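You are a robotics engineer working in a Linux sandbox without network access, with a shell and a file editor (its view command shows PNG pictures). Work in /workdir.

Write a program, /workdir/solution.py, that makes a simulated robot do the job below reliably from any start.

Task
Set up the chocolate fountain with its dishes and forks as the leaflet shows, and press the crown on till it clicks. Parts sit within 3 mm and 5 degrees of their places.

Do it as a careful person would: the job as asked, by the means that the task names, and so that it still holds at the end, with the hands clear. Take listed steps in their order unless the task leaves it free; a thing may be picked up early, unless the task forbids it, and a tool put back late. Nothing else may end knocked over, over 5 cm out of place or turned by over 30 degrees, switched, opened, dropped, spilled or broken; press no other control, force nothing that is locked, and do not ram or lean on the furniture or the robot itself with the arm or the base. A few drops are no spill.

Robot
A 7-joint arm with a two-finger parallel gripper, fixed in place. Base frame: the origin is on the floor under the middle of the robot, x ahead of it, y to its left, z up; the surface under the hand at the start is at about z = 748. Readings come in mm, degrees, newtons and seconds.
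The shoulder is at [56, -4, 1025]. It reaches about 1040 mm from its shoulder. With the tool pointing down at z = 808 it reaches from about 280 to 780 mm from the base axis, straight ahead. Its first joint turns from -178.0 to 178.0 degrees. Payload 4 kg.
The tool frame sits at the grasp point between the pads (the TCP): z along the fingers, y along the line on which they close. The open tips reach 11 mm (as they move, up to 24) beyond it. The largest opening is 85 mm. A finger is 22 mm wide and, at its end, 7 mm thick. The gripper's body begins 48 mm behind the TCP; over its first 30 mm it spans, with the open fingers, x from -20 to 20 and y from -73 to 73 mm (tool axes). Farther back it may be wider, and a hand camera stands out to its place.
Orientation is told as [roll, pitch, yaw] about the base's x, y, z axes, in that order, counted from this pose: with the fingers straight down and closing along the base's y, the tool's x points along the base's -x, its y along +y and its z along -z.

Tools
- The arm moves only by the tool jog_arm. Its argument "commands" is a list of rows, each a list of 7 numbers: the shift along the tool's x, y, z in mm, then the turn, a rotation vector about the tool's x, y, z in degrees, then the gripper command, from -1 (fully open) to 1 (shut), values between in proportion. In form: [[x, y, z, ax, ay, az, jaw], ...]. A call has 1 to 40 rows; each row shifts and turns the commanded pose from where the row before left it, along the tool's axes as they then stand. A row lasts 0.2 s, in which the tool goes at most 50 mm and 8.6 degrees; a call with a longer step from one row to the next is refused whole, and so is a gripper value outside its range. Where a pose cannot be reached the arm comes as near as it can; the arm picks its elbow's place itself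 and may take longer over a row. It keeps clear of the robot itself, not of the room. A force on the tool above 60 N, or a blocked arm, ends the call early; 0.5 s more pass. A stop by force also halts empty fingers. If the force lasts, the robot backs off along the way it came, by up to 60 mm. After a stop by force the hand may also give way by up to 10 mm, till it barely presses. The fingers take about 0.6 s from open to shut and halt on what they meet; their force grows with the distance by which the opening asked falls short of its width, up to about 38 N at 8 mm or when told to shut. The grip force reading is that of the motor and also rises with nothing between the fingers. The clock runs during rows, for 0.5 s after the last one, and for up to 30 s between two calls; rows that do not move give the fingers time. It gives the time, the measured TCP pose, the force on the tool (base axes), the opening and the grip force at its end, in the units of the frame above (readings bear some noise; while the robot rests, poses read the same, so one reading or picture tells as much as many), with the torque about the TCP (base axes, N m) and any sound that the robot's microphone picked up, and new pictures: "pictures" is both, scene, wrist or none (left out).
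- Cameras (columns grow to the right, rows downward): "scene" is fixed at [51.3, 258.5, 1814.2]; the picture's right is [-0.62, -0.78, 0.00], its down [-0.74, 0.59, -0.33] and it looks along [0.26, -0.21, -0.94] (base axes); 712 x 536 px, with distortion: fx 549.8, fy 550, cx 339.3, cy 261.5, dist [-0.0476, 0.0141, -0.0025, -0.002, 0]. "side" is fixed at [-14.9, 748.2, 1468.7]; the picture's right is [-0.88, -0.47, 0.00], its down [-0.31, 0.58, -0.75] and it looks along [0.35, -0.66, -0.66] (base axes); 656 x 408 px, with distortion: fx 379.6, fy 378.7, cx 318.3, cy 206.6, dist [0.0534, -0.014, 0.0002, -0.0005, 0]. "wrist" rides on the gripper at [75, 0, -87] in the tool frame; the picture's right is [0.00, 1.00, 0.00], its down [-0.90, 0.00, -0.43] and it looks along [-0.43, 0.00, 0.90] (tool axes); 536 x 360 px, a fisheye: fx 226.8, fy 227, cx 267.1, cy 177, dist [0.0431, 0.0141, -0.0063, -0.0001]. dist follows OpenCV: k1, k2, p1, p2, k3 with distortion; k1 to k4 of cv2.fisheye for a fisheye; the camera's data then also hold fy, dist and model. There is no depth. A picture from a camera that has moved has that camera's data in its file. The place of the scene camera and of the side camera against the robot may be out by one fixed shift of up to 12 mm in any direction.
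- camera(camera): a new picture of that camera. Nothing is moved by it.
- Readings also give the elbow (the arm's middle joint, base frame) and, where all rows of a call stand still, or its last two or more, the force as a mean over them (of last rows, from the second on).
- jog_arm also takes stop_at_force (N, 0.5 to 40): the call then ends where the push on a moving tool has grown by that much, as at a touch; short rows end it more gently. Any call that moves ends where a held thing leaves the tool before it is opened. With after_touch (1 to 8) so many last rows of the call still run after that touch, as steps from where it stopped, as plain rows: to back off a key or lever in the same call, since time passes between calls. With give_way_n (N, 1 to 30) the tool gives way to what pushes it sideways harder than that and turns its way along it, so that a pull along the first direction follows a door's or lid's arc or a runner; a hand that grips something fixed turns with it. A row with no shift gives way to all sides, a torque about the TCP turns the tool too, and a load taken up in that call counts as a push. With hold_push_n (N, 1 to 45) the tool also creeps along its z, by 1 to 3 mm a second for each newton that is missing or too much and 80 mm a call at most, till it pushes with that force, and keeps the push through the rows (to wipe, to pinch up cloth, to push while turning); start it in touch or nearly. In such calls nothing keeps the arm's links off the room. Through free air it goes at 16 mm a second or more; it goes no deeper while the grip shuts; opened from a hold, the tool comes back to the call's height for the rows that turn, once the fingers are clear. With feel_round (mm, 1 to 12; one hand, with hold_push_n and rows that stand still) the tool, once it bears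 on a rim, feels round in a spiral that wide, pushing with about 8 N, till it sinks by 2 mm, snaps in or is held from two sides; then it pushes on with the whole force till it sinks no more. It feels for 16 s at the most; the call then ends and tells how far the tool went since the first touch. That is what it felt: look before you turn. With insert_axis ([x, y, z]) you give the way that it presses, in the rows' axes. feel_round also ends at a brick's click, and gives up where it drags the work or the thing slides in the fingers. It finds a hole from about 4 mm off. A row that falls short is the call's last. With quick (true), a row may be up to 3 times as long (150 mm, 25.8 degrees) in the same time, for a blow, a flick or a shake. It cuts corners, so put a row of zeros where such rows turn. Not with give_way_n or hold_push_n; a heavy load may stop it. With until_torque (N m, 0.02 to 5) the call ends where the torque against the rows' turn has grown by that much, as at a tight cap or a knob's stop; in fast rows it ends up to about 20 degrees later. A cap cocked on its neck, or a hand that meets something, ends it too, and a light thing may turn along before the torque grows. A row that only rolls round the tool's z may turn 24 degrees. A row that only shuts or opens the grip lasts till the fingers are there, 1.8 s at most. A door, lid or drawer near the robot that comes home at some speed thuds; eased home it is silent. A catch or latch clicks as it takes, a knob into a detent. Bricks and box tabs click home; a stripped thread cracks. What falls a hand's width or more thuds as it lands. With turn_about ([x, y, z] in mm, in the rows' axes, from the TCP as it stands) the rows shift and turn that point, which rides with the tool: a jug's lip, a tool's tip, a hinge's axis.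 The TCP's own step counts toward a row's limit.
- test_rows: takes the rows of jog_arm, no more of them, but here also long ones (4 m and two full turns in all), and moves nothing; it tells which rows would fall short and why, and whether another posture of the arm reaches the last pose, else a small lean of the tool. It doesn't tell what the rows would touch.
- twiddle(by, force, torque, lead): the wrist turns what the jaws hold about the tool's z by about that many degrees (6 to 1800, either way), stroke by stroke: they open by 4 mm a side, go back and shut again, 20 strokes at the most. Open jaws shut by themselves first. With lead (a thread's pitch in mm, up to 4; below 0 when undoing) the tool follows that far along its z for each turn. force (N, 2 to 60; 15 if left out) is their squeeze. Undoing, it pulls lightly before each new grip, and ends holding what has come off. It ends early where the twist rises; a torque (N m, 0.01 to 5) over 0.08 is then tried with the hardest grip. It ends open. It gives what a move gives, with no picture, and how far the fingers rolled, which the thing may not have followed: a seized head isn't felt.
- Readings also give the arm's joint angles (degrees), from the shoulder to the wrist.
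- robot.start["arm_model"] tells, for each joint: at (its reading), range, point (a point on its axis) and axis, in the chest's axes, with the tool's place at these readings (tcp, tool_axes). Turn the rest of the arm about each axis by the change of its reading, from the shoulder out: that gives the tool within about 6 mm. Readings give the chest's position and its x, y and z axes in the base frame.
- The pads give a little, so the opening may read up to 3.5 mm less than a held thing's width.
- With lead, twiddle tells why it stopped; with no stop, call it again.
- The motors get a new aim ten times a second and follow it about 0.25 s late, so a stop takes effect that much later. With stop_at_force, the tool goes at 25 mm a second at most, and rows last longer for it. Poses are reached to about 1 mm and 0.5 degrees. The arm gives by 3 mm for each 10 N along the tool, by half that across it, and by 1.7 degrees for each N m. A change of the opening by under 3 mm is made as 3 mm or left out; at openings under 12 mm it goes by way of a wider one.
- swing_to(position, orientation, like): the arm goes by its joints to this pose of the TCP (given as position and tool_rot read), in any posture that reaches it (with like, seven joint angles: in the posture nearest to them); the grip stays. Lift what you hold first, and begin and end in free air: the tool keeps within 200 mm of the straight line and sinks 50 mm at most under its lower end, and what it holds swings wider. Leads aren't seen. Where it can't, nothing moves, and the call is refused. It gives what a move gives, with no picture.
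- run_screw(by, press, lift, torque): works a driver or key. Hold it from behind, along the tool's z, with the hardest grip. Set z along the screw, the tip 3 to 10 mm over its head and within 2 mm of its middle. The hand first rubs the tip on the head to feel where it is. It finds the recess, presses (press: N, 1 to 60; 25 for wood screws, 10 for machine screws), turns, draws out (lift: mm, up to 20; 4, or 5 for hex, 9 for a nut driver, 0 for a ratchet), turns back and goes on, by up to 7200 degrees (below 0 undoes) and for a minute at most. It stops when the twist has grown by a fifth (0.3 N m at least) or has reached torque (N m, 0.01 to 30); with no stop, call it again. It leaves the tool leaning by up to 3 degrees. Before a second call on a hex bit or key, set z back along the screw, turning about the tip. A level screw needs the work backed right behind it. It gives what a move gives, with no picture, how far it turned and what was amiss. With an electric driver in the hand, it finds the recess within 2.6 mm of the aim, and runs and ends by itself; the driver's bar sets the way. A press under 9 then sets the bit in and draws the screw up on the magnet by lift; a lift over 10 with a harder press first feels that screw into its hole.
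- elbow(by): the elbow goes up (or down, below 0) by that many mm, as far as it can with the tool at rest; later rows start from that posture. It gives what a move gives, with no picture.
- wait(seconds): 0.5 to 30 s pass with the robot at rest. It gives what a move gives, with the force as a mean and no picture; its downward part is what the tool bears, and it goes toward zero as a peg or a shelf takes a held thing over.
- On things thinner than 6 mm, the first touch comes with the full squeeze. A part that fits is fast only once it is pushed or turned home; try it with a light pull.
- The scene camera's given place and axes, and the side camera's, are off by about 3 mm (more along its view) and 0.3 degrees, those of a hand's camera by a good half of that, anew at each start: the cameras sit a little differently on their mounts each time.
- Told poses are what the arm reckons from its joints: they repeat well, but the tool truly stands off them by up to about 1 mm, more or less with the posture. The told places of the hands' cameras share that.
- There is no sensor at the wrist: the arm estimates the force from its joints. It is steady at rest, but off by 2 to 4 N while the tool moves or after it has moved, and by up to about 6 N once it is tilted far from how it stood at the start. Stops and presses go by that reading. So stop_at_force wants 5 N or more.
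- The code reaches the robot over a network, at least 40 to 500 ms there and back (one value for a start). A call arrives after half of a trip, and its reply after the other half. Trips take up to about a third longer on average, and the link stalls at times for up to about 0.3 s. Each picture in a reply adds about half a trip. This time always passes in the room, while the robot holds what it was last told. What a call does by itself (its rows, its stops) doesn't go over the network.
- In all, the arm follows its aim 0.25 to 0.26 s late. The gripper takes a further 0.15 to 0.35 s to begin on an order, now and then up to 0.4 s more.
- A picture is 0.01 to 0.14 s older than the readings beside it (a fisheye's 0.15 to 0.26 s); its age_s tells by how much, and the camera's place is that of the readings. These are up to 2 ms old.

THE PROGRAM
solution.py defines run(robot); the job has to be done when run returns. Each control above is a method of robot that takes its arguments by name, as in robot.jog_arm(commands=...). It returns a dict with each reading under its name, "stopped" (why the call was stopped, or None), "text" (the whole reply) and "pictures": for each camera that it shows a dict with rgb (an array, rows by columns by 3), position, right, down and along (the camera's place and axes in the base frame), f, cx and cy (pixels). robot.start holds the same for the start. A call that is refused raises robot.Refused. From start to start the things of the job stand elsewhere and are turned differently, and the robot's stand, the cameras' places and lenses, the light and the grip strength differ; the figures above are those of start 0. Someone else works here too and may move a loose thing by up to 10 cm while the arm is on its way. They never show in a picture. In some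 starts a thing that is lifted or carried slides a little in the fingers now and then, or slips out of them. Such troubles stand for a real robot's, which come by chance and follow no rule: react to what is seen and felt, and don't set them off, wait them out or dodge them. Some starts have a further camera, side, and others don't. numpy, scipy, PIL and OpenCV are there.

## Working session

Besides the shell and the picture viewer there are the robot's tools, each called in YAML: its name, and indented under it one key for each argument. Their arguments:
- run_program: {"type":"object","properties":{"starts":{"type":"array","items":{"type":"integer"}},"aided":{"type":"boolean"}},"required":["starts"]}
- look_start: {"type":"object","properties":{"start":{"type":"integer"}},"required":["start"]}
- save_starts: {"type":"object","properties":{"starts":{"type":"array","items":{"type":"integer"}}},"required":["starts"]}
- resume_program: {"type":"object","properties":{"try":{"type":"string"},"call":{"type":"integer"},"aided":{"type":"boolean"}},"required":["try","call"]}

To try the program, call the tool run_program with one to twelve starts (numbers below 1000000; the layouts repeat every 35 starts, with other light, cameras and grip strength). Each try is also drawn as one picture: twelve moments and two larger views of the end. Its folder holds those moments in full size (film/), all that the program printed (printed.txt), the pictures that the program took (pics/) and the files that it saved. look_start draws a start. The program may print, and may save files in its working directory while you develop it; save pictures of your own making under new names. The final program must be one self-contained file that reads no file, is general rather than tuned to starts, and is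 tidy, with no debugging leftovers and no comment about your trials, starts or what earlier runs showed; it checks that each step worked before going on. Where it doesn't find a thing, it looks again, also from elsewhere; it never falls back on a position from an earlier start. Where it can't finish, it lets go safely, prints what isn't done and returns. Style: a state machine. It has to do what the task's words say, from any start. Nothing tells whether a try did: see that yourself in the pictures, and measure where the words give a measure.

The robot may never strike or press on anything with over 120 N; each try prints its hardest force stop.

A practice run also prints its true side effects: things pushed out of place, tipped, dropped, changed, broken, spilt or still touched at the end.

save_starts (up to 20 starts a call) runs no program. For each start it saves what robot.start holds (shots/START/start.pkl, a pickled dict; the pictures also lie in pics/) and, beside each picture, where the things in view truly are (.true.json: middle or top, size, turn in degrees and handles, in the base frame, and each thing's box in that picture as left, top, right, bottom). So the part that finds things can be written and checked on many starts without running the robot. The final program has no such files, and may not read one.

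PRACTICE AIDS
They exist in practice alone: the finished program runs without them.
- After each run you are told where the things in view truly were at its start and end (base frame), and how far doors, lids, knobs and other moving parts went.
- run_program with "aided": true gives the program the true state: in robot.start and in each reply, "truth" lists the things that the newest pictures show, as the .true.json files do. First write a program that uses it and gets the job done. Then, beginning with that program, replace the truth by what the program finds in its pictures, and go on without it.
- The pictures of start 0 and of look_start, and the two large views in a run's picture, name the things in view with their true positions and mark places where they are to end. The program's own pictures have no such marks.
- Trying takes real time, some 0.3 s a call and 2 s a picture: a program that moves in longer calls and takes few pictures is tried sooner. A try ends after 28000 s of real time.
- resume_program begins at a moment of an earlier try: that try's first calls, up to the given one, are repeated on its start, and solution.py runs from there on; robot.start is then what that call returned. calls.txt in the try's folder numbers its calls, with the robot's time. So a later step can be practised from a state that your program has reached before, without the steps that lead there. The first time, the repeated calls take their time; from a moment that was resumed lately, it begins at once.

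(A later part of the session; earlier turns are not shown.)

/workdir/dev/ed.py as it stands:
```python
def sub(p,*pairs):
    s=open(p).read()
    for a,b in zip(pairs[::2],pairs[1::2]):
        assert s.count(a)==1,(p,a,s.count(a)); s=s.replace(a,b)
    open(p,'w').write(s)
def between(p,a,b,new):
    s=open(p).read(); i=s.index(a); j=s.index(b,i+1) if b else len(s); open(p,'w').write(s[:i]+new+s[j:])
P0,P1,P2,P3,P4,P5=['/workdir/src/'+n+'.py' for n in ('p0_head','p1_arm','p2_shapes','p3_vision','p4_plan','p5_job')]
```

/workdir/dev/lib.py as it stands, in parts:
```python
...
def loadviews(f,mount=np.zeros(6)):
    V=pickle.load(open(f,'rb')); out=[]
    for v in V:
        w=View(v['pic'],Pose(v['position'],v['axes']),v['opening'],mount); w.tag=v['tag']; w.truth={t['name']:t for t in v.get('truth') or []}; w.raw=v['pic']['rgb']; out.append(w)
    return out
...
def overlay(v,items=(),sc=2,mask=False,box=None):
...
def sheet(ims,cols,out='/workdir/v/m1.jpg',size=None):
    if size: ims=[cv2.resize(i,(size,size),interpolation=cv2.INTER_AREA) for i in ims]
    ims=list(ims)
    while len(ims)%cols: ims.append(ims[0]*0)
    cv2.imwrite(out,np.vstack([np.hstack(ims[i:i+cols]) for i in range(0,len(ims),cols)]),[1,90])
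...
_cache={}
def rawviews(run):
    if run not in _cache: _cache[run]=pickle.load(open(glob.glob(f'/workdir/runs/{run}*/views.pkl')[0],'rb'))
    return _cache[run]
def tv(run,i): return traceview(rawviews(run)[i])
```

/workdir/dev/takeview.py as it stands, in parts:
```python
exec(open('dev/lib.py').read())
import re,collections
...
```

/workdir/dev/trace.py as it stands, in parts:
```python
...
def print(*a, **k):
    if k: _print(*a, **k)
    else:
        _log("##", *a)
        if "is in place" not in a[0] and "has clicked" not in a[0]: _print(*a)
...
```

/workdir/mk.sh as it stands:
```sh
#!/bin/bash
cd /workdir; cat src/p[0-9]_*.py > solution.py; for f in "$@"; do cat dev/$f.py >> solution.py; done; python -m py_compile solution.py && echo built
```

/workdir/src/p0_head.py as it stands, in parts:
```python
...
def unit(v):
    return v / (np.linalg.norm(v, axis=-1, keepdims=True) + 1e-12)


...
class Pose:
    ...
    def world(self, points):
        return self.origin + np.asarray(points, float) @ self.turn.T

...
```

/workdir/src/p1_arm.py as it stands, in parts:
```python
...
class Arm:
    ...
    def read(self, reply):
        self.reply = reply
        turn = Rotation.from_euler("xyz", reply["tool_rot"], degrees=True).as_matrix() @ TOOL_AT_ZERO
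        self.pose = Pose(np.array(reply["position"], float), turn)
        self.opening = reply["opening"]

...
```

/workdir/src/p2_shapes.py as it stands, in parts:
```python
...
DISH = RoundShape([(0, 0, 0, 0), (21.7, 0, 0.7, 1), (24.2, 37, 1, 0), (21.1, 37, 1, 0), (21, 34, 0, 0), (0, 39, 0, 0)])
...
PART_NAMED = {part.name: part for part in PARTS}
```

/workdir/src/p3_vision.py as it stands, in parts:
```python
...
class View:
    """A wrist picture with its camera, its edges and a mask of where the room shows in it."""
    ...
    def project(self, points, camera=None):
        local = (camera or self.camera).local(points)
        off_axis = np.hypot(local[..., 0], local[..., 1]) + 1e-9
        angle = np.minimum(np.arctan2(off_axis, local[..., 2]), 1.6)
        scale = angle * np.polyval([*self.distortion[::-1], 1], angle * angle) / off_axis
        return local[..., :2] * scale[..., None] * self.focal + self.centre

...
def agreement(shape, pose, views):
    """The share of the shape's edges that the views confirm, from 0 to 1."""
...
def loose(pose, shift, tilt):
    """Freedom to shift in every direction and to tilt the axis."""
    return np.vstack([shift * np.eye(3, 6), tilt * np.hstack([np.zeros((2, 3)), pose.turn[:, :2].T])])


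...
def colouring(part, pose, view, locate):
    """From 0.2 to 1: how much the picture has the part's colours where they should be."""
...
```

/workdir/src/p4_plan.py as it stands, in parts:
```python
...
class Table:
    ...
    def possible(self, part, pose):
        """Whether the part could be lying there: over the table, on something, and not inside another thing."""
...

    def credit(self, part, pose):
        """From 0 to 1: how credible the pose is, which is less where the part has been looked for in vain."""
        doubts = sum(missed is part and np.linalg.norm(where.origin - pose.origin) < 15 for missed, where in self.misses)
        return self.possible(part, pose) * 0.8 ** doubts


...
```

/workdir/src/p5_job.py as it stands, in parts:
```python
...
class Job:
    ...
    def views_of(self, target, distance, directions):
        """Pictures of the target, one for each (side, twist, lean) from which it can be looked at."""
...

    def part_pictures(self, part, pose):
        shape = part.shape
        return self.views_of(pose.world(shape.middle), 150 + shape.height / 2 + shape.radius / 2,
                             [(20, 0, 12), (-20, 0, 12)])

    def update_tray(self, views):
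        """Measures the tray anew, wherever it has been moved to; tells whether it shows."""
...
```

```bash
cd /workdir && cat > /tmp/a.py <<'E'
exec(open('dev/lib.py').read())
seen={}
for d in sorted(glob.glob('runs/0[12]*'),reverse=True):
    st=int(d.split('start')[1])
    if st%35 not in seen and os.path.exists(d+'/views.pkl') and d[5:8]>='014': seen[st%35]=os.path.basename(d)
print(len(seen), [k for k in range(35) if k not in seen])
ims=[]
for k in sorted(seen):
    run=seen[k]; V=rawviews(run); i0=[i for i,v in enumerate(V) if v['part']][0]
    tray=Pose(*V[i0]['tray']); best=None
    ys,zs=np.meshgrid(np.linspace(30,-230,260),np.linspace(150,0,150))
    P=tray.world(np.dstack([165+zs*0.94,ys,zs*0.34+5]))
    c=P[75,170]
    cand=[(np.linalg.norm(c-np.array(v['pic']['position']))/max(0.05,unit(c-np.array(v['pic']['position']))@np.array(v['pic']['along']))**2,i) for i,v in enumerate(V) if v['hold'] is None and v['tray']]
    v=tv(run,min(cand)[1]); px=v.project(P).astype(np.float32)
    im=cv2.remap(v.raw[:,:,::-1].copy(),px,None,cv2.INTER_CUBIC); cv2.putText(im,str(k),(2,14),0,.5,(0,0,255),1); ims.append(im); _cache.clear()
sheet(ims,6)
ims=[]
for i in (75,76,77):
    v=tv('021_start1003',i); part=PART_NAMED['banana dish']; p=tv('021_start1003',77).loose[part]
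    print(agreement(DISH,p,[v]),colouring(part,p,v,View.project)); c=v.project(p.world(DISH.middle))
    ims.append(overlay(v,[(DISH,p)],sc=3,box=(c,55)))
sheet(ims,3,'/workdir/v/m2.jpg')
E
python /tmp/a.py
```

```text
32 [2, 5, 14]
0.5956039613193893 0.6102968802755653
0.7780483629387709 0.44968186173197155
0.7381313345498339 1.0
```

View /workdir/v/m1.jpg

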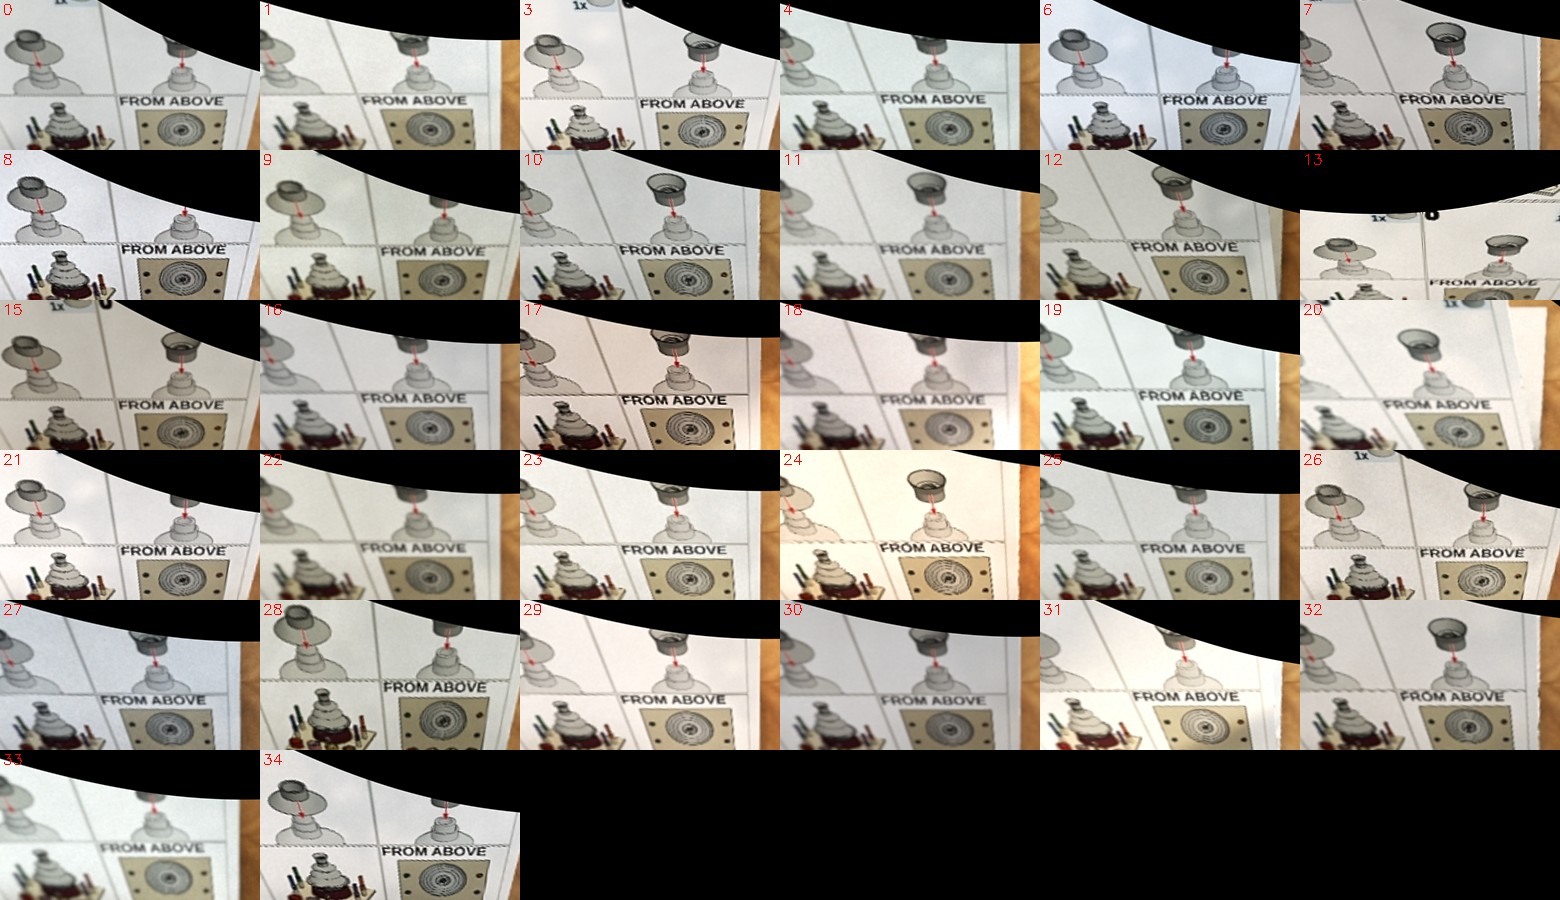

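View /workdir/v/m2.jpg

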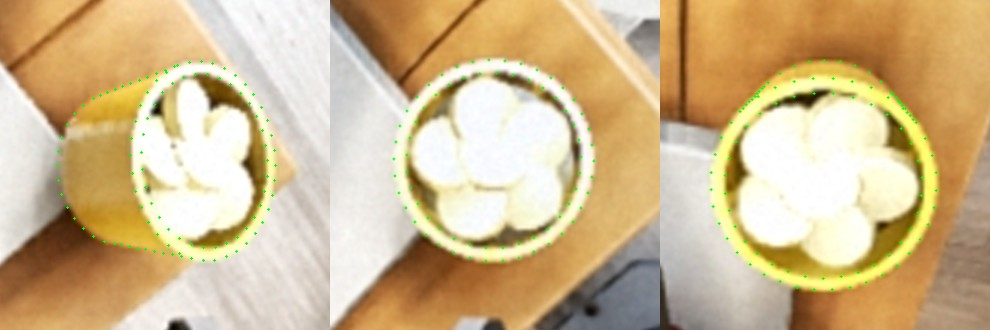

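```bash
cd /workdir && python - <<'E'
exec(open('dev/ed.py').read())
sub(P4,'''    def credit(self, part, pose):
        """From 0 to 1: how credible the pose is, which is less where the part has been looked for in vain."""
        doubts = sum(missed is part and np.linalg.norm(where.origin - pose.origin) < 15 for missed, where in self.misses)
        return self.possible(part, pose) * 0.8 ** doubts
''','''    def doubts(self, part, pose):
        """How often the part has been looked for there in vain."""
        return sum(1 for missed, where in self.misses if missed is part and np.linalg.norm(where.origin - pose.origin) < 15)

    def credit(self, part, pose):
        """From 0 to 1: how credible the pose is."""
        return self.possible(part, pose) * 0.8 ** self.doubts(part, pose)
''')
sub(P5,'''    def part_pictures(self, part, pose):
        shape = part.shape
        return self.views_of(pose.world(shape.middle), 150 + shape.height / 2 + shape.radius / 2,
                             [(20, 0, 12), (-20, 0, 12)])
''','''    def part_pictures(self, part, pose):
        """Two close pictures, from other sides where earlier ones have not shown the part."""
        shape, twist = part.shape, (0, 50, -50)[self.table.doubts(part, pose) % 3]
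        return self.views_of(pose.world(shape.middle), 150 + shape.height / 2 + shape.radius / 2,
                             [(20, twist, 12), (-20, twist, 12)])
''')
E
./mk.sh trace; sed -i 's/np.linspace(30,-230,260),np.linspace(150,0,150)/np.linspace(-40,-230,260),np.linspace(60,-90,200)/; s/c=P\[75,170\]/c=P[150,130]/' /tmp/a.py && sed -i "s/d\[5:8\]>='014'/d[5:8]>='005'/" /tmp/a.py && python /tmp/a.py | head -1
```

```text
built
35 []
```

View /workdir/v/m1.jpg

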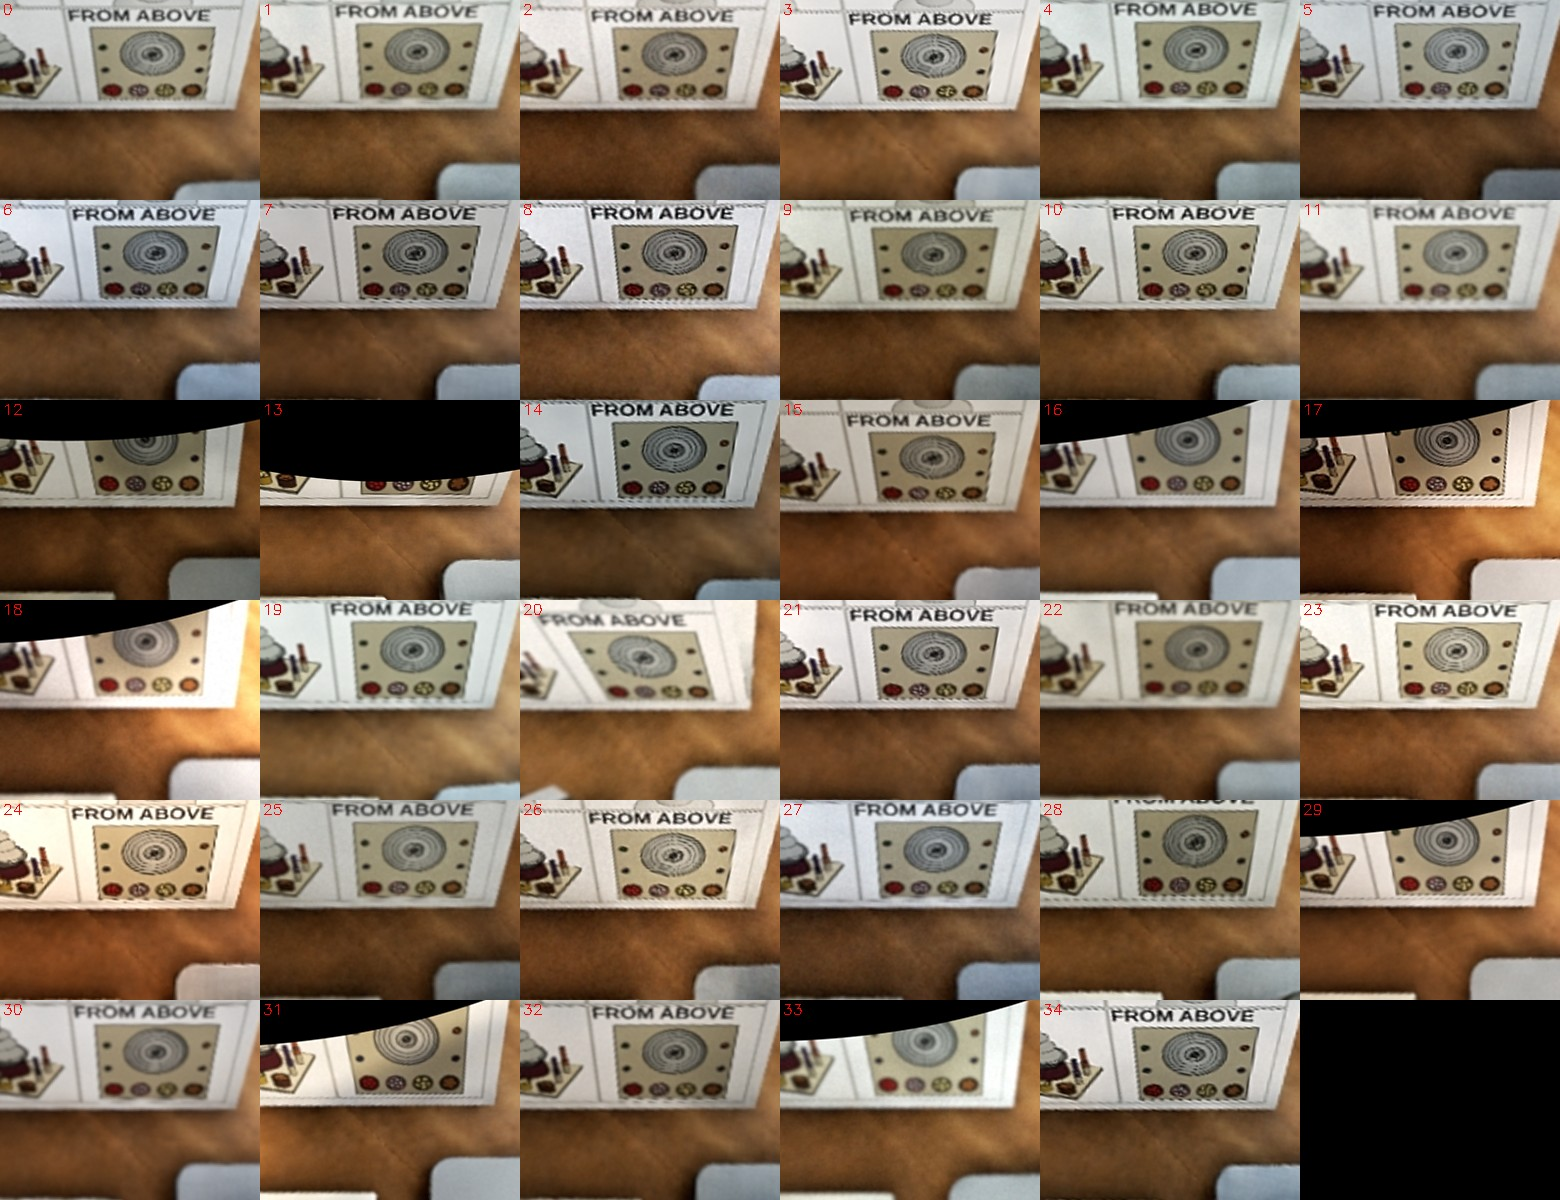

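run_program:
  starts: [1011,1012,1013,1014,1015,1016,1017,1018,1019,1020,1021,1022]
  aided: true

```text
start 1011: the program ran to its end; ended at 911 s after 535 calls; force stops 0; side effects: none; picture: runs/022_start1011/film.png
truly, at the start (base frame, mm): chocolate fountain base middle [194.0, 460.0, 786.0], turned -45.0 degrees; fountain basin middle [-11.0, 764.0, 775.0], turned -45.0 degrees; spiral auger middle [477.0, 318.0, 825.0], turned -45.0 degrees; fountain tower middle [281.0, 134.0, 816.0], turned -173.0 degrees; large fountain tier middle [-24.0, 567.0, 776.0], turned -45.0 degrees; middle fountain tier middle [-187.0, 662.0, 772.0], turned 140.0 degrees; small fountain tier middle [106.0, 672.0, 773.0], turned -45.0 degrees; strawberry dish middle [362.0, 157.0, 780.0], turned -45.0 degrees; marshmallow dish middle [231.0, 234.0, 780.0], turned 136.0 degrees; banana dish middle [430.0, 56.0, 775.0], turned 157.0 degrees; fudge dish middle [105.0, 317.0, 768.0], turned 48.0 degrees; blue dipping fork middle [479.0, 181.0, 814.0], turned -45.0 degrees; green dipping fork middle [386.0, 274.0, 814.0], turned -45.0 degrees; orange dipping fork middle [339.0, 321.0, 814.0], turned -45.0 degrees; purple dipping fork middle [433.0, 228.0, 814.0], turned -45.0 degrees; fountain crown middle [540.0, 255.0, 772.0], turned -45.0 degrees
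truly, at the end (base frame, mm): chocolate fountain base middle [194.0, 460.0, 786.0], turned -45.0 degrees; fountain basin middle [222.0, 488.0, 819.0], turned -69.0 degrees; spiral auger middle [222.0, 488.0, 873.0], turned -8.0 degrees; fountain tower middle [221.0, 489.0, 876.0], turned -131.0 degrees; large fountain tier middle [221.0, 488.0, 854.0], turned -68.0 degrees; middle fountain tier middle [221.0, 489.0, 886.0], turned 95.0 degrees; small fountain tier middle [221.0, 489.0, 917.0], turned -53.0 degrees; strawberry dish middle [65.0, 467.0, 776.0], turned 30.0 degrees; marshmallow dish middle [110.0, 421.0, 776.0], turned -111.0 degrees; banana dish middle [156.0, 377.0, 776.0], turned -49.0 degrees; fudge dish middle [201.0, 331.0, 776.0], turned 33.0 degrees; blue dipping fork middle [109.0, 528.0, 816.0], turned 15.0 degrees; green dipping fork middle [161.0, 580.0, 816.0], turned 2.0 degrees; orange dipping fork middle [314.0, 427.0, 816.0], turned -38.0 degrees; purple dipping fork middle [262.0, 375.0, 816.0], turned -16.0 degrees; fountain crown middle [221.0, 489.0, 948.0], turned 9.0 degrees
The fountain is set up.

start 1012: the program ran to its end; ended at 968 s after 547 calls; force stops 0; side effects: none; picture: runs/022_start1012/film.png
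truly, at the start (base frame, mm): chocolate fountain base middle [300.0, 424.0, 786.0], turned -45.0 degrees; fountain basin middle [73.0, 735.0, 775.0], turned -43.0 degrees; spiral auger middle [583.0, 283.0, 825.0], turned -45.0 degrees; fountain tower middle [519.0, 347.0, 828.0], turned -45.0 degrees; large fountain tier middle [66.0, 539.0, 776.0], turned -43.0 degrees; middle fountain tier middle [-48.0, 633.0, 775.0], turned -43.0 degrees; small fountain tier middle [193.0, 647.0, 773.0], turned -43.0 degrees; strawberry dish middle [409.0, 137.0, 780.0], turned -100.0 degrees; marshmallow dish middle [375.0, 215.0, 780.0], turned -45.0 degrees; banana dish middle [469.0, 29.0, 775.0], turned -52.0 degrees; fudge dish middle [530.0, -5.0, 768.0], turned -37.0 degrees; blue dipping fork middle [585.0, 146.0, 814.0], turned -45.0 degrees; green dipping fork middle [492.0, 239.0, 814.0], turned -45.0 degrees; orange dipping fork middle [445.0, 286.0, 814.0], turned -45.0 degrees; purple dipping fork middle [539.0, 193.0, 814.0], turned -45.0 degrees; fountain crown middle [646.0, 219.0, 772.0], turned -45.0 degrees
truly, at the end (base frame, mm): chocolate fountain base middle [300.0, 424.0, 786.0], turned -45.0 degrees; fountain basin middle [328.0, 452.0, 819.0], turned -74.0 degrees; spiral auger middle [328.0, 452.0, 873.0], turned -14.0 degrees; fountain tower middle [328.0, 452.0, 876.0], turned -22.0 degrees; large fountain tier middle [328.0, 453.0, 854.0], turned -74.0 degrees; middle fountain tier middle [328.0, 452.0, 886.0], turned -83.0 degrees; small fountain tier middle [328.0, 452.0, 917.0], turned -58.0 degrees; strawberry dish middle [171.0, 432.0, 776.0], turned -18.0 degrees; marshmallow dish middle [216.0, 386.0, 776.0], turned -90.0 degrees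; banana dish middle [262.0, 342.0, 776.0], turned 19.0 degrees; fudge dish middle [307.0, 296.0, 776.0], turned 52.0 degrees; blue dipping fork middle [215.0, 492.0, 816.0], turned 15.0 degrees; green dipping fork middle [267.0, 545.0, 816.0], turned -8.0 degrees; orange dipping fork middle [420.0, 392.0, 816.0], turned -36.0 degrees; purple dipping fork middle [368.0, 340.0, 816.0], turned -23.0 degrees; fountain crown middle [328.0, 452.0, 948.0], turned -7.0 degrees
The fountain is set up.

start 1013: the program ran to its end; ended at 893 s after 535 calls; force stops 0; side effects: none; picture: runs/022_start1013/film.png
truly, at the start (base frame, mm): chocolate fountain base middle [264.0, 530.0, 786.0], turned -45.0 degrees; fountain basin middle [59.0, 834.0, 775.0], turned -45.0 degrees; spiral auger middle [541.0, 382.0, 825.0], turned -44.0 degrees; fountain tower middle [477.0, 444.0, 828.0], turned -44.0 degrees; large fountain tier middle [46.0, 638.0, 776.0], turned -45.0 degrees; middle fountain tier middle [-65.0, 735.0, 775.0], turned -45.0 degrees; small fountain tier middle [176.0, 743.0, 773.0], turned -45.0 degrees; strawberry dish middle [428.0, 219.0, 780.0], turned -44.0 degrees; marshmallow dish middle [295.0, 298.0, 780.0], turned -116.0 degrees; banana dish middle [450.0, 104.0, 775.0], turned 164.0 degrees; fudge dish middle [355.0, 196.0, 775.0], turned -134.0 degrees; blue dipping fork middle [545.0, 244.0, 814.0], turned -44.0 degrees; green dipping fork middle [451.0, 337.0, 814.0], turned -44.0 degrees; orange dipping fork middle [404.0, 383.0, 814.0], turned -44.0 degrees; purple dipping fork middle [498.0, 291.0, 814.0], turned -44.0 degrees; fountain crown middle [605.0, 319.0, 772.0], turned -44.0 degrees
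truly, at the end (base frame, mm): chocolate fountain base middle [264.0, 530.0, 786.0], turned -45.0 degrees; fountain basin middle [293.0, 560.0, 819.0], turned -68.0 degrees; spiral auger middle [293.0, 559.0, 873.0], turned -13.0 degrees; fountain tower middle [293.0, 560.0, 876.0], turned -45.0 degrees; large fountain tier middle [293.0, 560.0, 854.0], turned -67.0 degrees; middle fountain tier middle [293.0, 560.0, 886.0], turned -75.0 degrees; small fountain tier middle [293.0, 560.0, 917.0], turned -60.0 degrees; strawberry dish middle [136.0, 538.0, 776.0], turned 30.0 degrees; marshmallow dish middle [181.0, 493.0, 776.0], turned -71.0 degrees; banana dish middle [226.0, 447.0, 776.0], turned -120.0 degrees; fudge dish middle [271.0, 402.0, 776.0], turned -121.0 degrees; blue dipping fork middle [179.0, 598.0, 816.0], turned -2.0 degrees; green dipping fork middle [232.0, 651.0, 816.0], turned -4.0 degrees; orange dipping fork middle [384.0, 498.0, 816.0], turned -30.0 degrees; purple dipping fork middle [332.0, 446.0, 816.0], turned -16.0 degrees; fountain crown middle [293.0, 560.0, 948.0], turned 3.0 degrees
The fountain is set up.

start 1014: the program ran to its end; ended at 880 s after 511 calls; force stops 0; side effects: none; picture: runs/022_start1014/film.png
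truly, at the start (base frame, mm): chocolate fountain base middle [370.0, 424.0, 786.0], turned -45.0 degrees; fountain basin middle [165.0, 728.0, 775.0], turned -45.0 degrees; spiral auger middle [653.0, 283.0, 825.0], turned -45.0 degrees; fountain tower middle [590.0, 347.0, 828.0], turned -45.0 degrees; large fountain tier middle [153.0, 532.0, 776.0], turned -45.0 degrees; middle fountain tier middle [15.0, 591.0, 775.0], turned -105.0 degrees; small fountain tier middle [283.0, 637.0, 773.0], turned -45.0 degrees; strawberry dish middle [539.0, 122.0, 780.0], turned -45.0 degrees; marshmallow dish middle [390.0, 201.0, 780.0], turned 47.0 degrees; banana dish middle [612.0, 17.0, 768.0], turned -84.0 degrees; fudge dish middle [492.0, 168.0, 780.0], turned -45.0 degrees; blue dipping fork middle [656.0, 146.0, 814.0], turned -45.0 degrees; green dipping fork middle [563.0, 239.0, 814.0], turned -45.0 degrees; orange dipping fork middle [516.0, 286.0, 814.0], turned -45.0 degrees; purple dipping fork middle [609.0, 193.0, 814.0], turned -45.0 degrees; fountain crown middle [717.0, 219.0, 772.0], turned -45.0 degrees
truly, at the end (base frame, mm): chocolate fountain base middle [370.0, 424.0, 786.0], turned -45.0 degrees; fountain basin middle [399.0, 452.0, 819.0], turned -75.0 degrees; spiral auger middle [398.0, 452.0, 873.0], turned -16.0 degrees; fountain tower middle [399.0, 453.0, 876.0], turned -52.0 degrees; large fountain tier middle [399.0, 453.0, 854.0], turned -67.0 degrees; middle fountain tier middle [400.0, 453.0, 886.0], turned -150.0 degrees; small fountain tier middle [399.0, 453.0, 917.0], turned -57.0 degrees; strawberry dish middle [241.0, 432.0, 776.0], turned 41.0 degrees; marshmallow dish middle [287.0, 387.0, 776.0], turned 10.0 degrees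; banana dish middle [333.0, 341.0, 776.0], turned -2.0 degrees; fudge dish middle [378.0, 296.0, 776.0], turned 8.0 degrees; blue dipping fork middle [285.0, 492.0, 816.0], turned 7.0 degrees; green dipping fork middle [338.0, 545.0, 816.0], turned -8.0 degrees; orange dipping fork middle [491.0, 392.0, 816.0], turned -32.0 degrees; purple dipping fork middle [438.0, 340.0, 816.0], turned -23.0 degrees; fountain crown middle [399.0, 453.0, 948.0], turned -16.0 degrees
The fountain is set up.

start 1015: the program ran to its end; ended at 892 s after 526 calls; force stops 0; side effects: none; picture: runs/022_start1015/film.png
truly, at the start (base frame, mm): chocolate fountain base middle [412.0, 38.0, 786.0], turned -90.0 degrees; fountain basin middle [470.0, 396.0, 775.0], turned -88.0 degrees; spiral auger middle [505.0, -262.0, 825.0], turned -88.0 degrees; fountain tower middle [502.0, -172.0, 828.0], turned -88.0 degrees; large fountain tier middle [327.0, 260.0, 776.0], turned -88.0 degrees; middle fountain tier middle [266.0, 430.0, 773.0], turned 28.0 degrees; small fountain tier middle [494.0, 249.0, 773.0], turned -88.0 degrees; strawberry dish middle [311.0, -301.0, 780.0], turned -88.0 degrees; marshmallow dish middle [307.0, -169.0, 780.0], turned -88.0 degrees; banana dish middle [313.0, -367.0, 780.0], turned -88.0 degrees; fudge dish middle [309.0, -235.0, 780.0], turned -88.0 degrees; blue dipping fork middle [413.0, -364.0, 814.0], turned -88.0 degrees; green dipping fork middle [409.0, -232.0, 814.0], turned -88.0 degrees; orange dipping fork middle [406.0, -166.0, 814.0], turned -88.0 degrees; purple dipping fork middle [411.0, -298.0, 814.0], turned -88.0 degrees; fountain crown middle [245.0, -310.0, 766.0], turned -75.0 degrees
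truly, at the end (base frame, mm): chocolate fountain base middle [412.0, 38.0, 786.0], turned -90.0 degrees; fountain basin middle [452.0, 38.0, 819.0], turned -148.0 degrees; spiral auger middle [452.0, 38.0, 873.0], turned -51.0 degrees; fountain tower middle [452.0, 38.0, 876.0], turned -59.0 degrees; large fountain tier middle [452.0, 39.0, 854.0], turned -59.0 degrees; middle fountain tier middle [452.0, 39.0, 886.0], turned -30.0 degrees; small fountain tier middle [451.0, 38.0, 917.0], turned -109.0 degrees; strawberry dish middle [326.0, 134.0, 776.0], turned 18.0 degrees; marshmallow dish middle [326.0, 69.0, 776.0], turned -125.0 degrees; banana dish middle [326.0, 6.0, 776.0], turned 25.0 degrees; fudge dish middle [326.0, -59.0, 776.0], turned -50.0 degrees; blue dipping fork middle [400.0, 146.0, 816.0], turned -5.0 degrees; green dipping fork middle [474.0, 146.0, 816.0], turned -36.0 degrees; orange dipping fork middle [474.0, -70.0, 816.0], turned -75.0 degrees; purple dipping fork middle [400.0, -70.0, 816.0], turned -70.0 degrees; fountain crown middle [452.0, 38.0, 948.0], turned -45.0 degrees
The fountain is set up.

start 1016: the program ran to its end; ended at 916 s after 530 calls; force stops 0; side effects: none; picture: runs/022_start1016/film.png
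truly, at the start (base frame, mm): chocolate fountain base middle [264.0, 460.0, 786.0], turned -45.0 degrees; fountain basin middle [47.0, 760.0, 775.0], turned -43.0 degrees; spiral auger middle [547.0, 318.0, 825.0], turned -45.0 degrees; fountain tower middle [484.0, 382.0, 828.0], turned -45.0 degrees; large fountain tier middle [42.0, 563.0, 776.0], turned -43.0 degrees; middle fountain tier middle [-74.0, 656.0, 775.0], turned -43.0 degrees; small fountain tier middle [168.0, 673.0, 773.0], turned -43.0 degrees; strawberry dish middle [368.0, 159.0, 780.0], turned 124.0 degrees; marshmallow dish middle [323.0, 238.0, 780.0], turned -45.0 degrees; banana dish middle [479.0, 110.0, 780.0], turned -45.0 degrees; fudge dish middle [427.0, 62.0, 774.0], turned -63.0 degrees; blue dipping fork middle [550.0, 181.0, 814.0], turned -45.0 degrees; green dipping fork middle [457.0, 274.0, 814.0], turned -45.0 degrees; orange dipping fork middle [410.0, 321.0, 814.0], turned -45.0 degrees; purple dipping fork middle [503.0, 228.0, 814.0], turned -45.0 degrees; fountain crown middle [611.0, 255.0, 772.0], turned -45.0 degrees
truly, at the end (base frame, mm): chocolate fountain base middle [264.0, 460.0, 786.0], turned -45.0 degrees; fountain basin middle [292.0, 487.0, 819.0], turned -78.0 degrees; spiral auger middle [292.0, 488.0, 873.0], turned -2.0 degrees; fountain tower middle [292.0, 487.0, 876.0], turned -14.0 degrees; large fountain tier middle [291.0, 486.0, 854.0], turned -66.0 degrees; middle fountain tier middle [291.0, 487.0, 886.0], turned -79.0 degrees; small fountain tier middle [292.0, 487.0, 917.0], turned -58.0 degrees; strawberry dish middle [136.0, 467.0, 776.0], turned -161.0 degrees; marshmallow dish middle [181.0, 422.0, 776.0], turned -98.0 degrees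; banana dish middle [226.0, 377.0, 776.0], turned 45.0 degrees; fudge dish middle [271.0, 331.0, 776.0], turned -36.0 degrees; blue dipping fork middle [180.0, 528.0, 816.0], turned 8.0 degrees; green dipping fork middle [232.0, 580.0, 816.0], turned -8.0 degrees; orange dipping fork middle [385.0, 427.0, 816.0], turned -37.0 degrees; purple dipping fork middle [332.0, 375.0, 816.0], turned -24.0 degrees; fountain crown middle [292.0, 487.0, 948.0], turned 0.0 degrees
The large tier has left the fingers.
The fountain is set up.

start 1017: the program ran to its end; ended at 868 s after 538 calls; force stops 0; side effects: none; picture: runs/022_start1017/film.png
truly, at the start (base frame, mm): chocolate fountain base middle [335.0, 389.0, 786.0], turned -45.0 degrees; fountain basin middle [130.0, 693.0, 775.0], turned -45.0 degrees; spiral auger middle [618.0, 248.0, 825.0], turned -45.0 degrees; fountain tower middle [554.0, 311.0, 828.0], turned -45.0 degrees; large fountain tier middle [117.0, 496.0, 776.0], turned -45.0 degrees; middle fountain tier middle [-51.0, 584.0, 772.0], turned 126.0 degrees; small fountain tier middle [247.0, 601.0, 773.0], turned -45.0 degrees; strawberry dish middle [503.0, 86.0, 780.0], turned -45.0 degrees; marshmallow dish middle [527.0, -36.0, 774.0], turned -30.0 degrees; banana dish middle [457.0, 31.0, 774.0], turned -137.0 degrees; fudge dish middle [344.0, 145.0, 774.0], turned -169.0 degrees; blue dipping fork middle [621.0, 111.0, 814.0], turned -45.0 degrees; green dipping fork middle [527.0, 204.0, 814.0], turned -45.0 degrees; orange dipping fork middle [481.0, 251.0, 814.0], turned -45.0 degrees; purple dipping fork middle [574.0, 157.0, 814.0], turned -45.0 degrees; fountain crown middle [682.0, 184.0, 772.0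], turned -45.0 degrees
truly, at the end (base frame, mm): chocolate fountain base middle [335.0, 389.0, 786.0], turned -45.0 degrees; fountain basin middle [363.0, 417.0, 819.0], turned -75.0 degrees; spiral auger middle [363.0, 417.0, 873.0], turned -15.0 degrees; fountain tower middle [363.0, 418.0, 876.0], turned -20.0 degrees; large fountain tier middle [362.0, 418.0, 854.0], turned -82.0 degrees; middle fountain tier middle [363.0, 417.0, 886.0], turned 74.0 degrees; small fountain tier middle [363.0, 417.0, 917.0], turned -67.0 degrees; strawberry dish middle [207.0, 397.0, 776.0], turned 52.0 degrees; marshmallow dish middle [252.0, 351.0, 776.0], turned -66.0 degrees; banana dish middle [297.0, 307.0, 776.0], turned -56.0 degrees; fudge dish middle [342.0, 261.0, 776.0], turned -171.0 degrees; blue dipping fork middle [250.0, 457.0, 816.0], turned 13.0 degrees; green dipping fork middle [302.0, 509.0, 816.0], turned -16.0 degrees; orange dipping fork middle [455.0, 357.0, 816.0], turned -31.0 degrees; purple dipping fork middle [403.0, 304.0, 816.0], turned -16.0 degrees; fountain crown middle [363.0, 418.0, 948.0], turned -15.0 degrees
The crown has left the fingers.
The fountain is set up.

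start 1018: the program ran to its end; ended at 731 s after 406 calls; force stops 0; side effects: none; picture: runs/022_start1018/film.png
truly, at the start (base frame, mm): chocolate fountain base middle [335.0, 318.0, 786.0], turned -45.0 degrees; fountain basin middle [115.0, 620.0, 775.0], turned -42.0 degrees; spiral auger middle [618.0, 177.0, 825.0], turned -45.0 degrees; fountain tower middle [554.0, 241.0, 828.0], turned -45.0 degrees; large fountain tier middle [113.0, 423.0, 776.0], turned -42.0 degrees; middle fountain tier middle [-77.0, 531.0, 770.0], turned -35.0 degrees; small fountain tier middle [237.0, 535.0, 773.0], turned -42.0 degrees; strawberry dish middle [567.0, -91.0, 775.0], turned 145.0 degrees; marshmallow dish middle [368.0, 48.0, 774.0], turned 34.0 degrees; banana dish middle [429.0, -11.0, 774.0], turned -40.0 degrees; fudge dish middle [457.0, 62.0, 780.0], turned -45.0 degrees; blue dipping fork middle [621.0, 40.0, 814.0], turned -45.0 degrees; green dipping fork middle [527.0, 133.0, 814.0], turned -45.0 degrees; orange dipping fork middle [481.0, 180.0, 814.0], turned -45.0 degrees; purple dipping fork middle [574.0, 86.0, 814.0], turned -45.0 degrees; fountain crown middle [682.0, 113.0, 772.0], turned -45.0 degrees
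truly, at the end (base frame, mm): chocolate fountain base middle [335.0, 318.0, 786.0], turned -45.0 degrees; fountain basin middle [181.0, 553.0, 789.0], turned -49.0 degrees; spiral auger middle [618.0, 177.0, 825.0], turned -45.0 degrees; fountain tower middle [554.0, 241.0, 828.0], turned -45.0 degrees; large fountain tier middle [113.0, 423.0, 776.0], turned -42.0 degrees; middle fountain tier middle [-77.0, 531.0, 770.0], turned -35.0 degrees; small fountain tier middle [239.0, 534.0, 773.0], turned -42.0 degrees; strawberry dish middle [206.0, 326.0, 776.0], turned -63.0 degrees; marshmallow dish middle [252.0, 281.0, 776.0], turned 100.0 degrees; banana dish middle [297.0, 235.0, 776.0], turned -73.0 degrees; fudge dish middle [343.0, 190.0, 776.0], turned -15.0 degrees; blue dipping fork middle [250.0, 386.0, 816.0], turned 14.0 degrees; green dipping fork middle [303.0, 439.0, 816.0], turned 0.0 degrees; orange dipping fork middle [455.0, 286.0, 816.0], turned -32.0 degrees; purple dipping fork middle [403.0, 233.0, 816.0], turned -16.0 degrees; fountain crown middle [681.0, 114.0, 772.0], turned -45.0 degrees
The basin has left the fingers.
The basin has left the fingers.
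Not done: the basin is not in place; the auger is not in place; the tower is not in place; the large tier is not in place; the middle tier is not in place; the small tier is not in place; the crown is not in place; the crown has not clicked.

start 1019: the program ran to its end; ended at 1108 s after 549 calls; force stops 0; side effects: none; picture: runs/022_start1019/film.png
truly, at the start (base frame, mm): chocolate fountain base middle [335.0, 530.0, 786.0], turned -45.0 degrees; fountain basin middle [115.0, 847.0, 775.0], turned -45.0 degrees; spiral auger middle [618.0, 389.0, 825.0], turned -45.0 degrees; fountain tower middle [554.0, 453.0, 828.0], turned -45.0 degrees; large fountain tier middle [103.0, 651.0, 776.0], turned -45.0 degrees; middle fountain tier middle [-78.0, 762.0, 771.0], turned -34.0 degrees; small fountain tier middle [233.0, 756.0, 773.0], turned -45.0 degrees; strawberry dish middle [432.0, 197.0, 768.0], turned 82.0 degrees; marshmallow dish middle [384.0, 317.0, 780.0], turned 61.0 degrees; banana dish middle [550.0, 181.0, 780.0], turned -45.0 degrees; fudge dish middle [457.0, 274.0, 780.0], turned -45.0 degrees; blue dipping fork middle [621.0, 252.0, 814.0], turned -45.0 degrees; green dipping fork middle [528.0, 345.0, 814.0], turned -45.0 degrees; orange dipping fork middle [481.0, 392.0, 814.0], turned -45.0 degrees; purple dipping fork middle [574.0, 298.0, 814.0], turned -45.0 degrees; fountain crown middle [682.0, 325.0, 772.0], turned -45.0 degrees
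truly, at the end (base frame, mm): chocolate fountain base middle [335.0, 530.0, 786.0], turned -45.0 degrees; fountain basin middle [365.0, 559.0, 819.0], turned -76.0 degrees; spiral auger middle [364.0, 558.0, 873.0], turned -22.0 degrees; fountain tower middle [364.0, 559.0, 876.0], turned -68.0 degrees; large fountain tier middle [364.0, 558.0, 854.0], turned -84.0 degrees; middle fountain tier middle [364.0, 559.0, 886.0], turned -109.0 degrees; small fountain tier middle [365.0, 559.0, 917.0], turned -60.0 degrees; strawberry dish middle [207.0, 538.0, 776.0], turned 150.0 degrees; marshmallow dish middle [252.0, 492.0, 776.0], turned 8.0 degrees; banana dish middle [297.0, 448.0, 776.0], turned 38.0 degrees; fudge dish middle [343.0, 402.0, 776.0], turned -29.0 degrees; blue dipping fork middle [250.0, 598.0, 816.0], turned 6.0 degrees; green dipping fork middle [303.0, 651.0, 816.0], turned -15.0 degrees; orange dipping fork middle [455.0, 498.0, 816.0], turned -38.0 degrees; purple dipping fork middle [403.0, 446.0, 816.0], turned -24.0 degrees; fountain crown middle [364.0, 559.0, 948.0], turned 49.0 degrees
The large tier has left the fingers.
The fountain is set up.

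start 1020: the program ran to its end; ended at 966 s after 536 calls; force stops 0; side effects: none; picture: runs/022_start1020/film.png
truly, at the start (base frame, mm): chocolate fountain base middle [370.0, 495.0, 786.0], turned -45.0 degrees; fountain basin middle [165.0, 799.0, 775.0], turned -45.0 degrees; spiral auger middle [653.0, 349.0, 825.0], turned -45.0 degrees; fountain tower middle [589.0, 413.0, 828.0], turned -45.0 degrees; large fountain tier middle [152.0, 603.0, 776.0], turned -45.0 degrees; middle fountain tier middle [41.0, 700.0, 775.0], turned -45.0 degrees; small fountain tier middle [283.0, 707.0, 773.0], turned -45.0 degrees; strawberry dish middle [538.0, 188.0, 780.0], turned -45.0 degrees; marshmallow dish middle [445.0, 281.0, 780.0], turned -45.0 degrees; banana dish middle [613.0, 62.0, 771.0], turned -149.0 degrees; fudge dish middle [491.0, 235.0, 780.0], turned -45.0 degrees; blue dipping fork middle [655.0, 212.0, 814.0], turned -45.0 degrees; green dipping fork middle [562.0, 305.0, 814.0], turned -45.0 degrees; orange dipping fork middle [515.0, 352.0, 814.0], turned -45.0 degrees; purple dipping fork middle [609.0, 258.0, 814.0], turned -45.0 degrees; fountain crown middle [716.0, 285.0, 772.0], turned -45.0 degrees
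truly, at the end (base frame, mm): chocolate fountain base middle [370.0, 495.0, 786.0], turned -45.0 degrees; fountain basin middle [398.0, 523.0, 819.0], turned -68.0 degrees; spiral auger middle [398.0, 523.0, 873.0], turned -13.0 degrees; fountain tower middle [397.0, 523.0, 876.0], turned -24.0 degrees; large fountain tier middle [397.0, 522.0, 854.0], turned -67.0 degrees; middle fountain tier middle [397.0, 523.0, 886.0], turned -76.0 degrees; small fountain tier middle [396.0, 523.0, 917.0], turned -60.0 degrees; strawberry dish middle [241.0, 503.0, 776.0], turned 37.0 degrees; marshmallow dish middle [286.0, 457.0, 776.0], turned -89.0 degrees; banana dish middle [332.0, 411.0, 776.0], turned -86.0 degrees; fudge dish middle [378.0, 367.0, 776.0], turned 15.0 degrees; blue dipping fork middle [286.0, 563.0, 816.0], turned 2.0 degrees; green dipping fork middle [338.0, 615.0, 816.0], turned -9.0 degrees; orange dipping fork middle [491.0, 463.0, 816.0], turned -37.0 degrees; purple dipping fork middle [438.0, 410.0, 816.0], turned -23.0 degrees; fountain crown middle [397.0, 523.0, 948.0], turned -7.0 degrees
The fountain is set up.

start 1021: the program ran to its end; ended at 826 s after 505 calls; force stops 0; side effects: none; picture: runs/022_start1021/film.png
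truly, at the start (base frame, mm): chocolate fountain base middle [300.0, 354.0, 786.0], turned -45.0 degrees; fountain basin middle [91.0, 646.0, 775.0], turned -43.0 degrees; spiral auger middle [583.0, 212.0, 825.0], turned -45.0 degrees; fountain tower middle [519.0, 276.0, 828.0], turned -45.0 degrees; large fountain tier middle [84.0, 449.0, 776.0], turned -43.0 degrees; middle fountain tier middle [-48.0, 505.0, 775.0], turned -30.0 degrees; small fountain tier middle [211.0, 558.0, 773.0], turned -43.0 degrees; strawberry dish middle [442.0, -16.0, 775.0], turned -139.0 degrees; marshmallow dish middle [308.0, 113.0, 774.0], turned -168.0 degrees; banana dish middle [485.0, -59.0, 775.0], turned 51.0 degrees; fudge dish middle [398.0, 79.0, 780.0], turned 162.0 degrees; blue dipping fork middle [585.0, 75.0, 814.0], turned -45.0 degrees; green dipping fork middle [492.0, 168.0, 814.0], turned -45.0 degrees; orange dipping fork middle [445.0, 215.0, 814.0], turned -45.0 degrees; purple dipping fork middle [539.0, 122.0, 814.0], turned -45.0 degrees; fountain crown middle [646.0, 149.0, 772.0], turned -45.0 degrees
truly, at the end (base frame, mm): chocolate fountain base middle [300.0, 354.0, 786.0], turned -45.0 degrees; fountain basin middle [327.0, 382.0, 819.0], turned -81.0 degrees; spiral auger middle [327.0, 382.0, 873.0], turned -16.0 degrees; fountain tower middle [327.0, 381.0, 876.0], turned -19.0 degrees; large fountain tier middle [327.0, 381.0, 854.0], turned -81.0 degrees; middle fountain tier middle [328.0, 382.0, 886.0], turned -83.0 degrees; small fountain tier middle [327.0, 381.0, 917.0], turned -64.0 degrees; strawberry dish middle [171.0, 361.0, 776.0], turned -64.0 degrees; marshmallow dish middle [216.0, 317.0, 776.0], turned -41.0 degrees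; banana dish middle [261.0, 271.0, 776.0], turned 169.0 degrees; fudge dish middle [308.0, 225.0, 776.0], turned -168.0 degrees; blue dipping fork middle [215.0, 422.0, 816.0], turned 15.0 degrees; green dipping fork middle [267.0, 474.0, 816.0], turned -1.0 degrees; orange dipping fork middle [420.0, 321.0, 816.0], turned -32.0 degrees; purple dipping fork middle [368.0, 269.0, 816.0], turned -22.0 degrees; fountain crown middle [327.0, 381.0, 948.0], turned -16.0 degrees
The fountain is set up.

start 1022: the program ran to its end; ended at 964 s after 586 calls; force stops 0; side effects: none; picture: runs/022_start1022/film.png
truly, at the start (base frame, mm): chocolate fountain base middle [264.0, 389.0, 786.0], turned -45.0 degrees; fountain basin middle [59.0, 693.0, 775.0], turned -45.0 degrees; spiral auger middle [547.0, 247.0, 825.0], turned -45.0 degrees; fountain tower middle [484.0, 311.0, 828.0], turned -45.0 degrees; large fountain tier middle [47.0, 496.0, 776.0], turned -45.0 degrees; middle fountain tier middle [-65.0, 594.0, 775.0], turned -45.0 degrees; small fountain tier middle [177.0, 601.0, 773.0], turned -45.0 degrees; strawberry dish middle [433.0, 86.0, 780.0], turned -45.0 degrees; marshmallow dish middle [275.0, 144.0, 774.0], turned -172.0 degrees; banana dish middle [467.0, 6.0, 780.0], turned -45.0 degrees; fudge dish middle [386.0, 133.0, 780.0], turned -45.0 degrees; blue dipping fork middle [550.0, 110.0, 814.0], turned -45.0 degrees; green dipping fork middle [457.0, 204.0, 814.0], turned -45.0 degrees; orange dipping fork middle [410.0, 250.0, 814.0], turned -45.0 degrees; purple dipping fork middle [503.0, 157.0, 814.0], turned -45.0 degrees; fountain crown middle [611.0, 184.0, 772.0], turned -45.0 degrees
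truly, at the end (base frame, mm): chocolate fountain base middle [265.0, 389.0, 786.0], turned -45.0 degrees; fountain basin middle [293.0, 418.0, 819.0], turned -75.0 degrees; spiral auger middle [293.0, 418.0, 873.0], turned -15.0 degrees; fountain tower middle [293.0, 418.0, 876.0], turned 14.0 degrees; large fountain tier middle [293.0, 419.0, 854.0], turned -84.0 degrees; middle fountain tier middle [294.0, 419.0, 886.0], turned -91.0 degrees; small fountain tier middle [293.0, 419.0, 917.0], turned -69.0 degrees; strawberry dish middle [136.0, 396.0, 776.0], turned 45.0 degrees; marshmallow dish middle [181.0, 352.0, 776.0], turned -65.0 degrees; banana dish middle [226.0, 305.0, 776.0], turned 61.0 degrees; fudge dish middle [272.0, 261.0, 776.0], turned 15.0 degrees; blue dipping fork middle [180.0, 457.0, 816.0], turned 13.0 degrees; green dipping fork middle [232.0, 509.0, 816.0], turned -1.0 degrees; orange dipping fork middle [385.0, 357.0, 816.0], turned -37.0 degrees; purple dipping fork middle [332.0, 304.0, 816.0], turned -24.0 degrees; fountain crown middle [293.0, 418.0, 948.0], turned -7.0 degrees
The crown has not clicked.
The crown has not clicked.
The crown has not clicked.
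The crown has not clicked.
The crown has not clicked.
The crown has not clicked.
The crown has not clicked.
The crown has not clicked.
Not done: the crown has not clicked.
```

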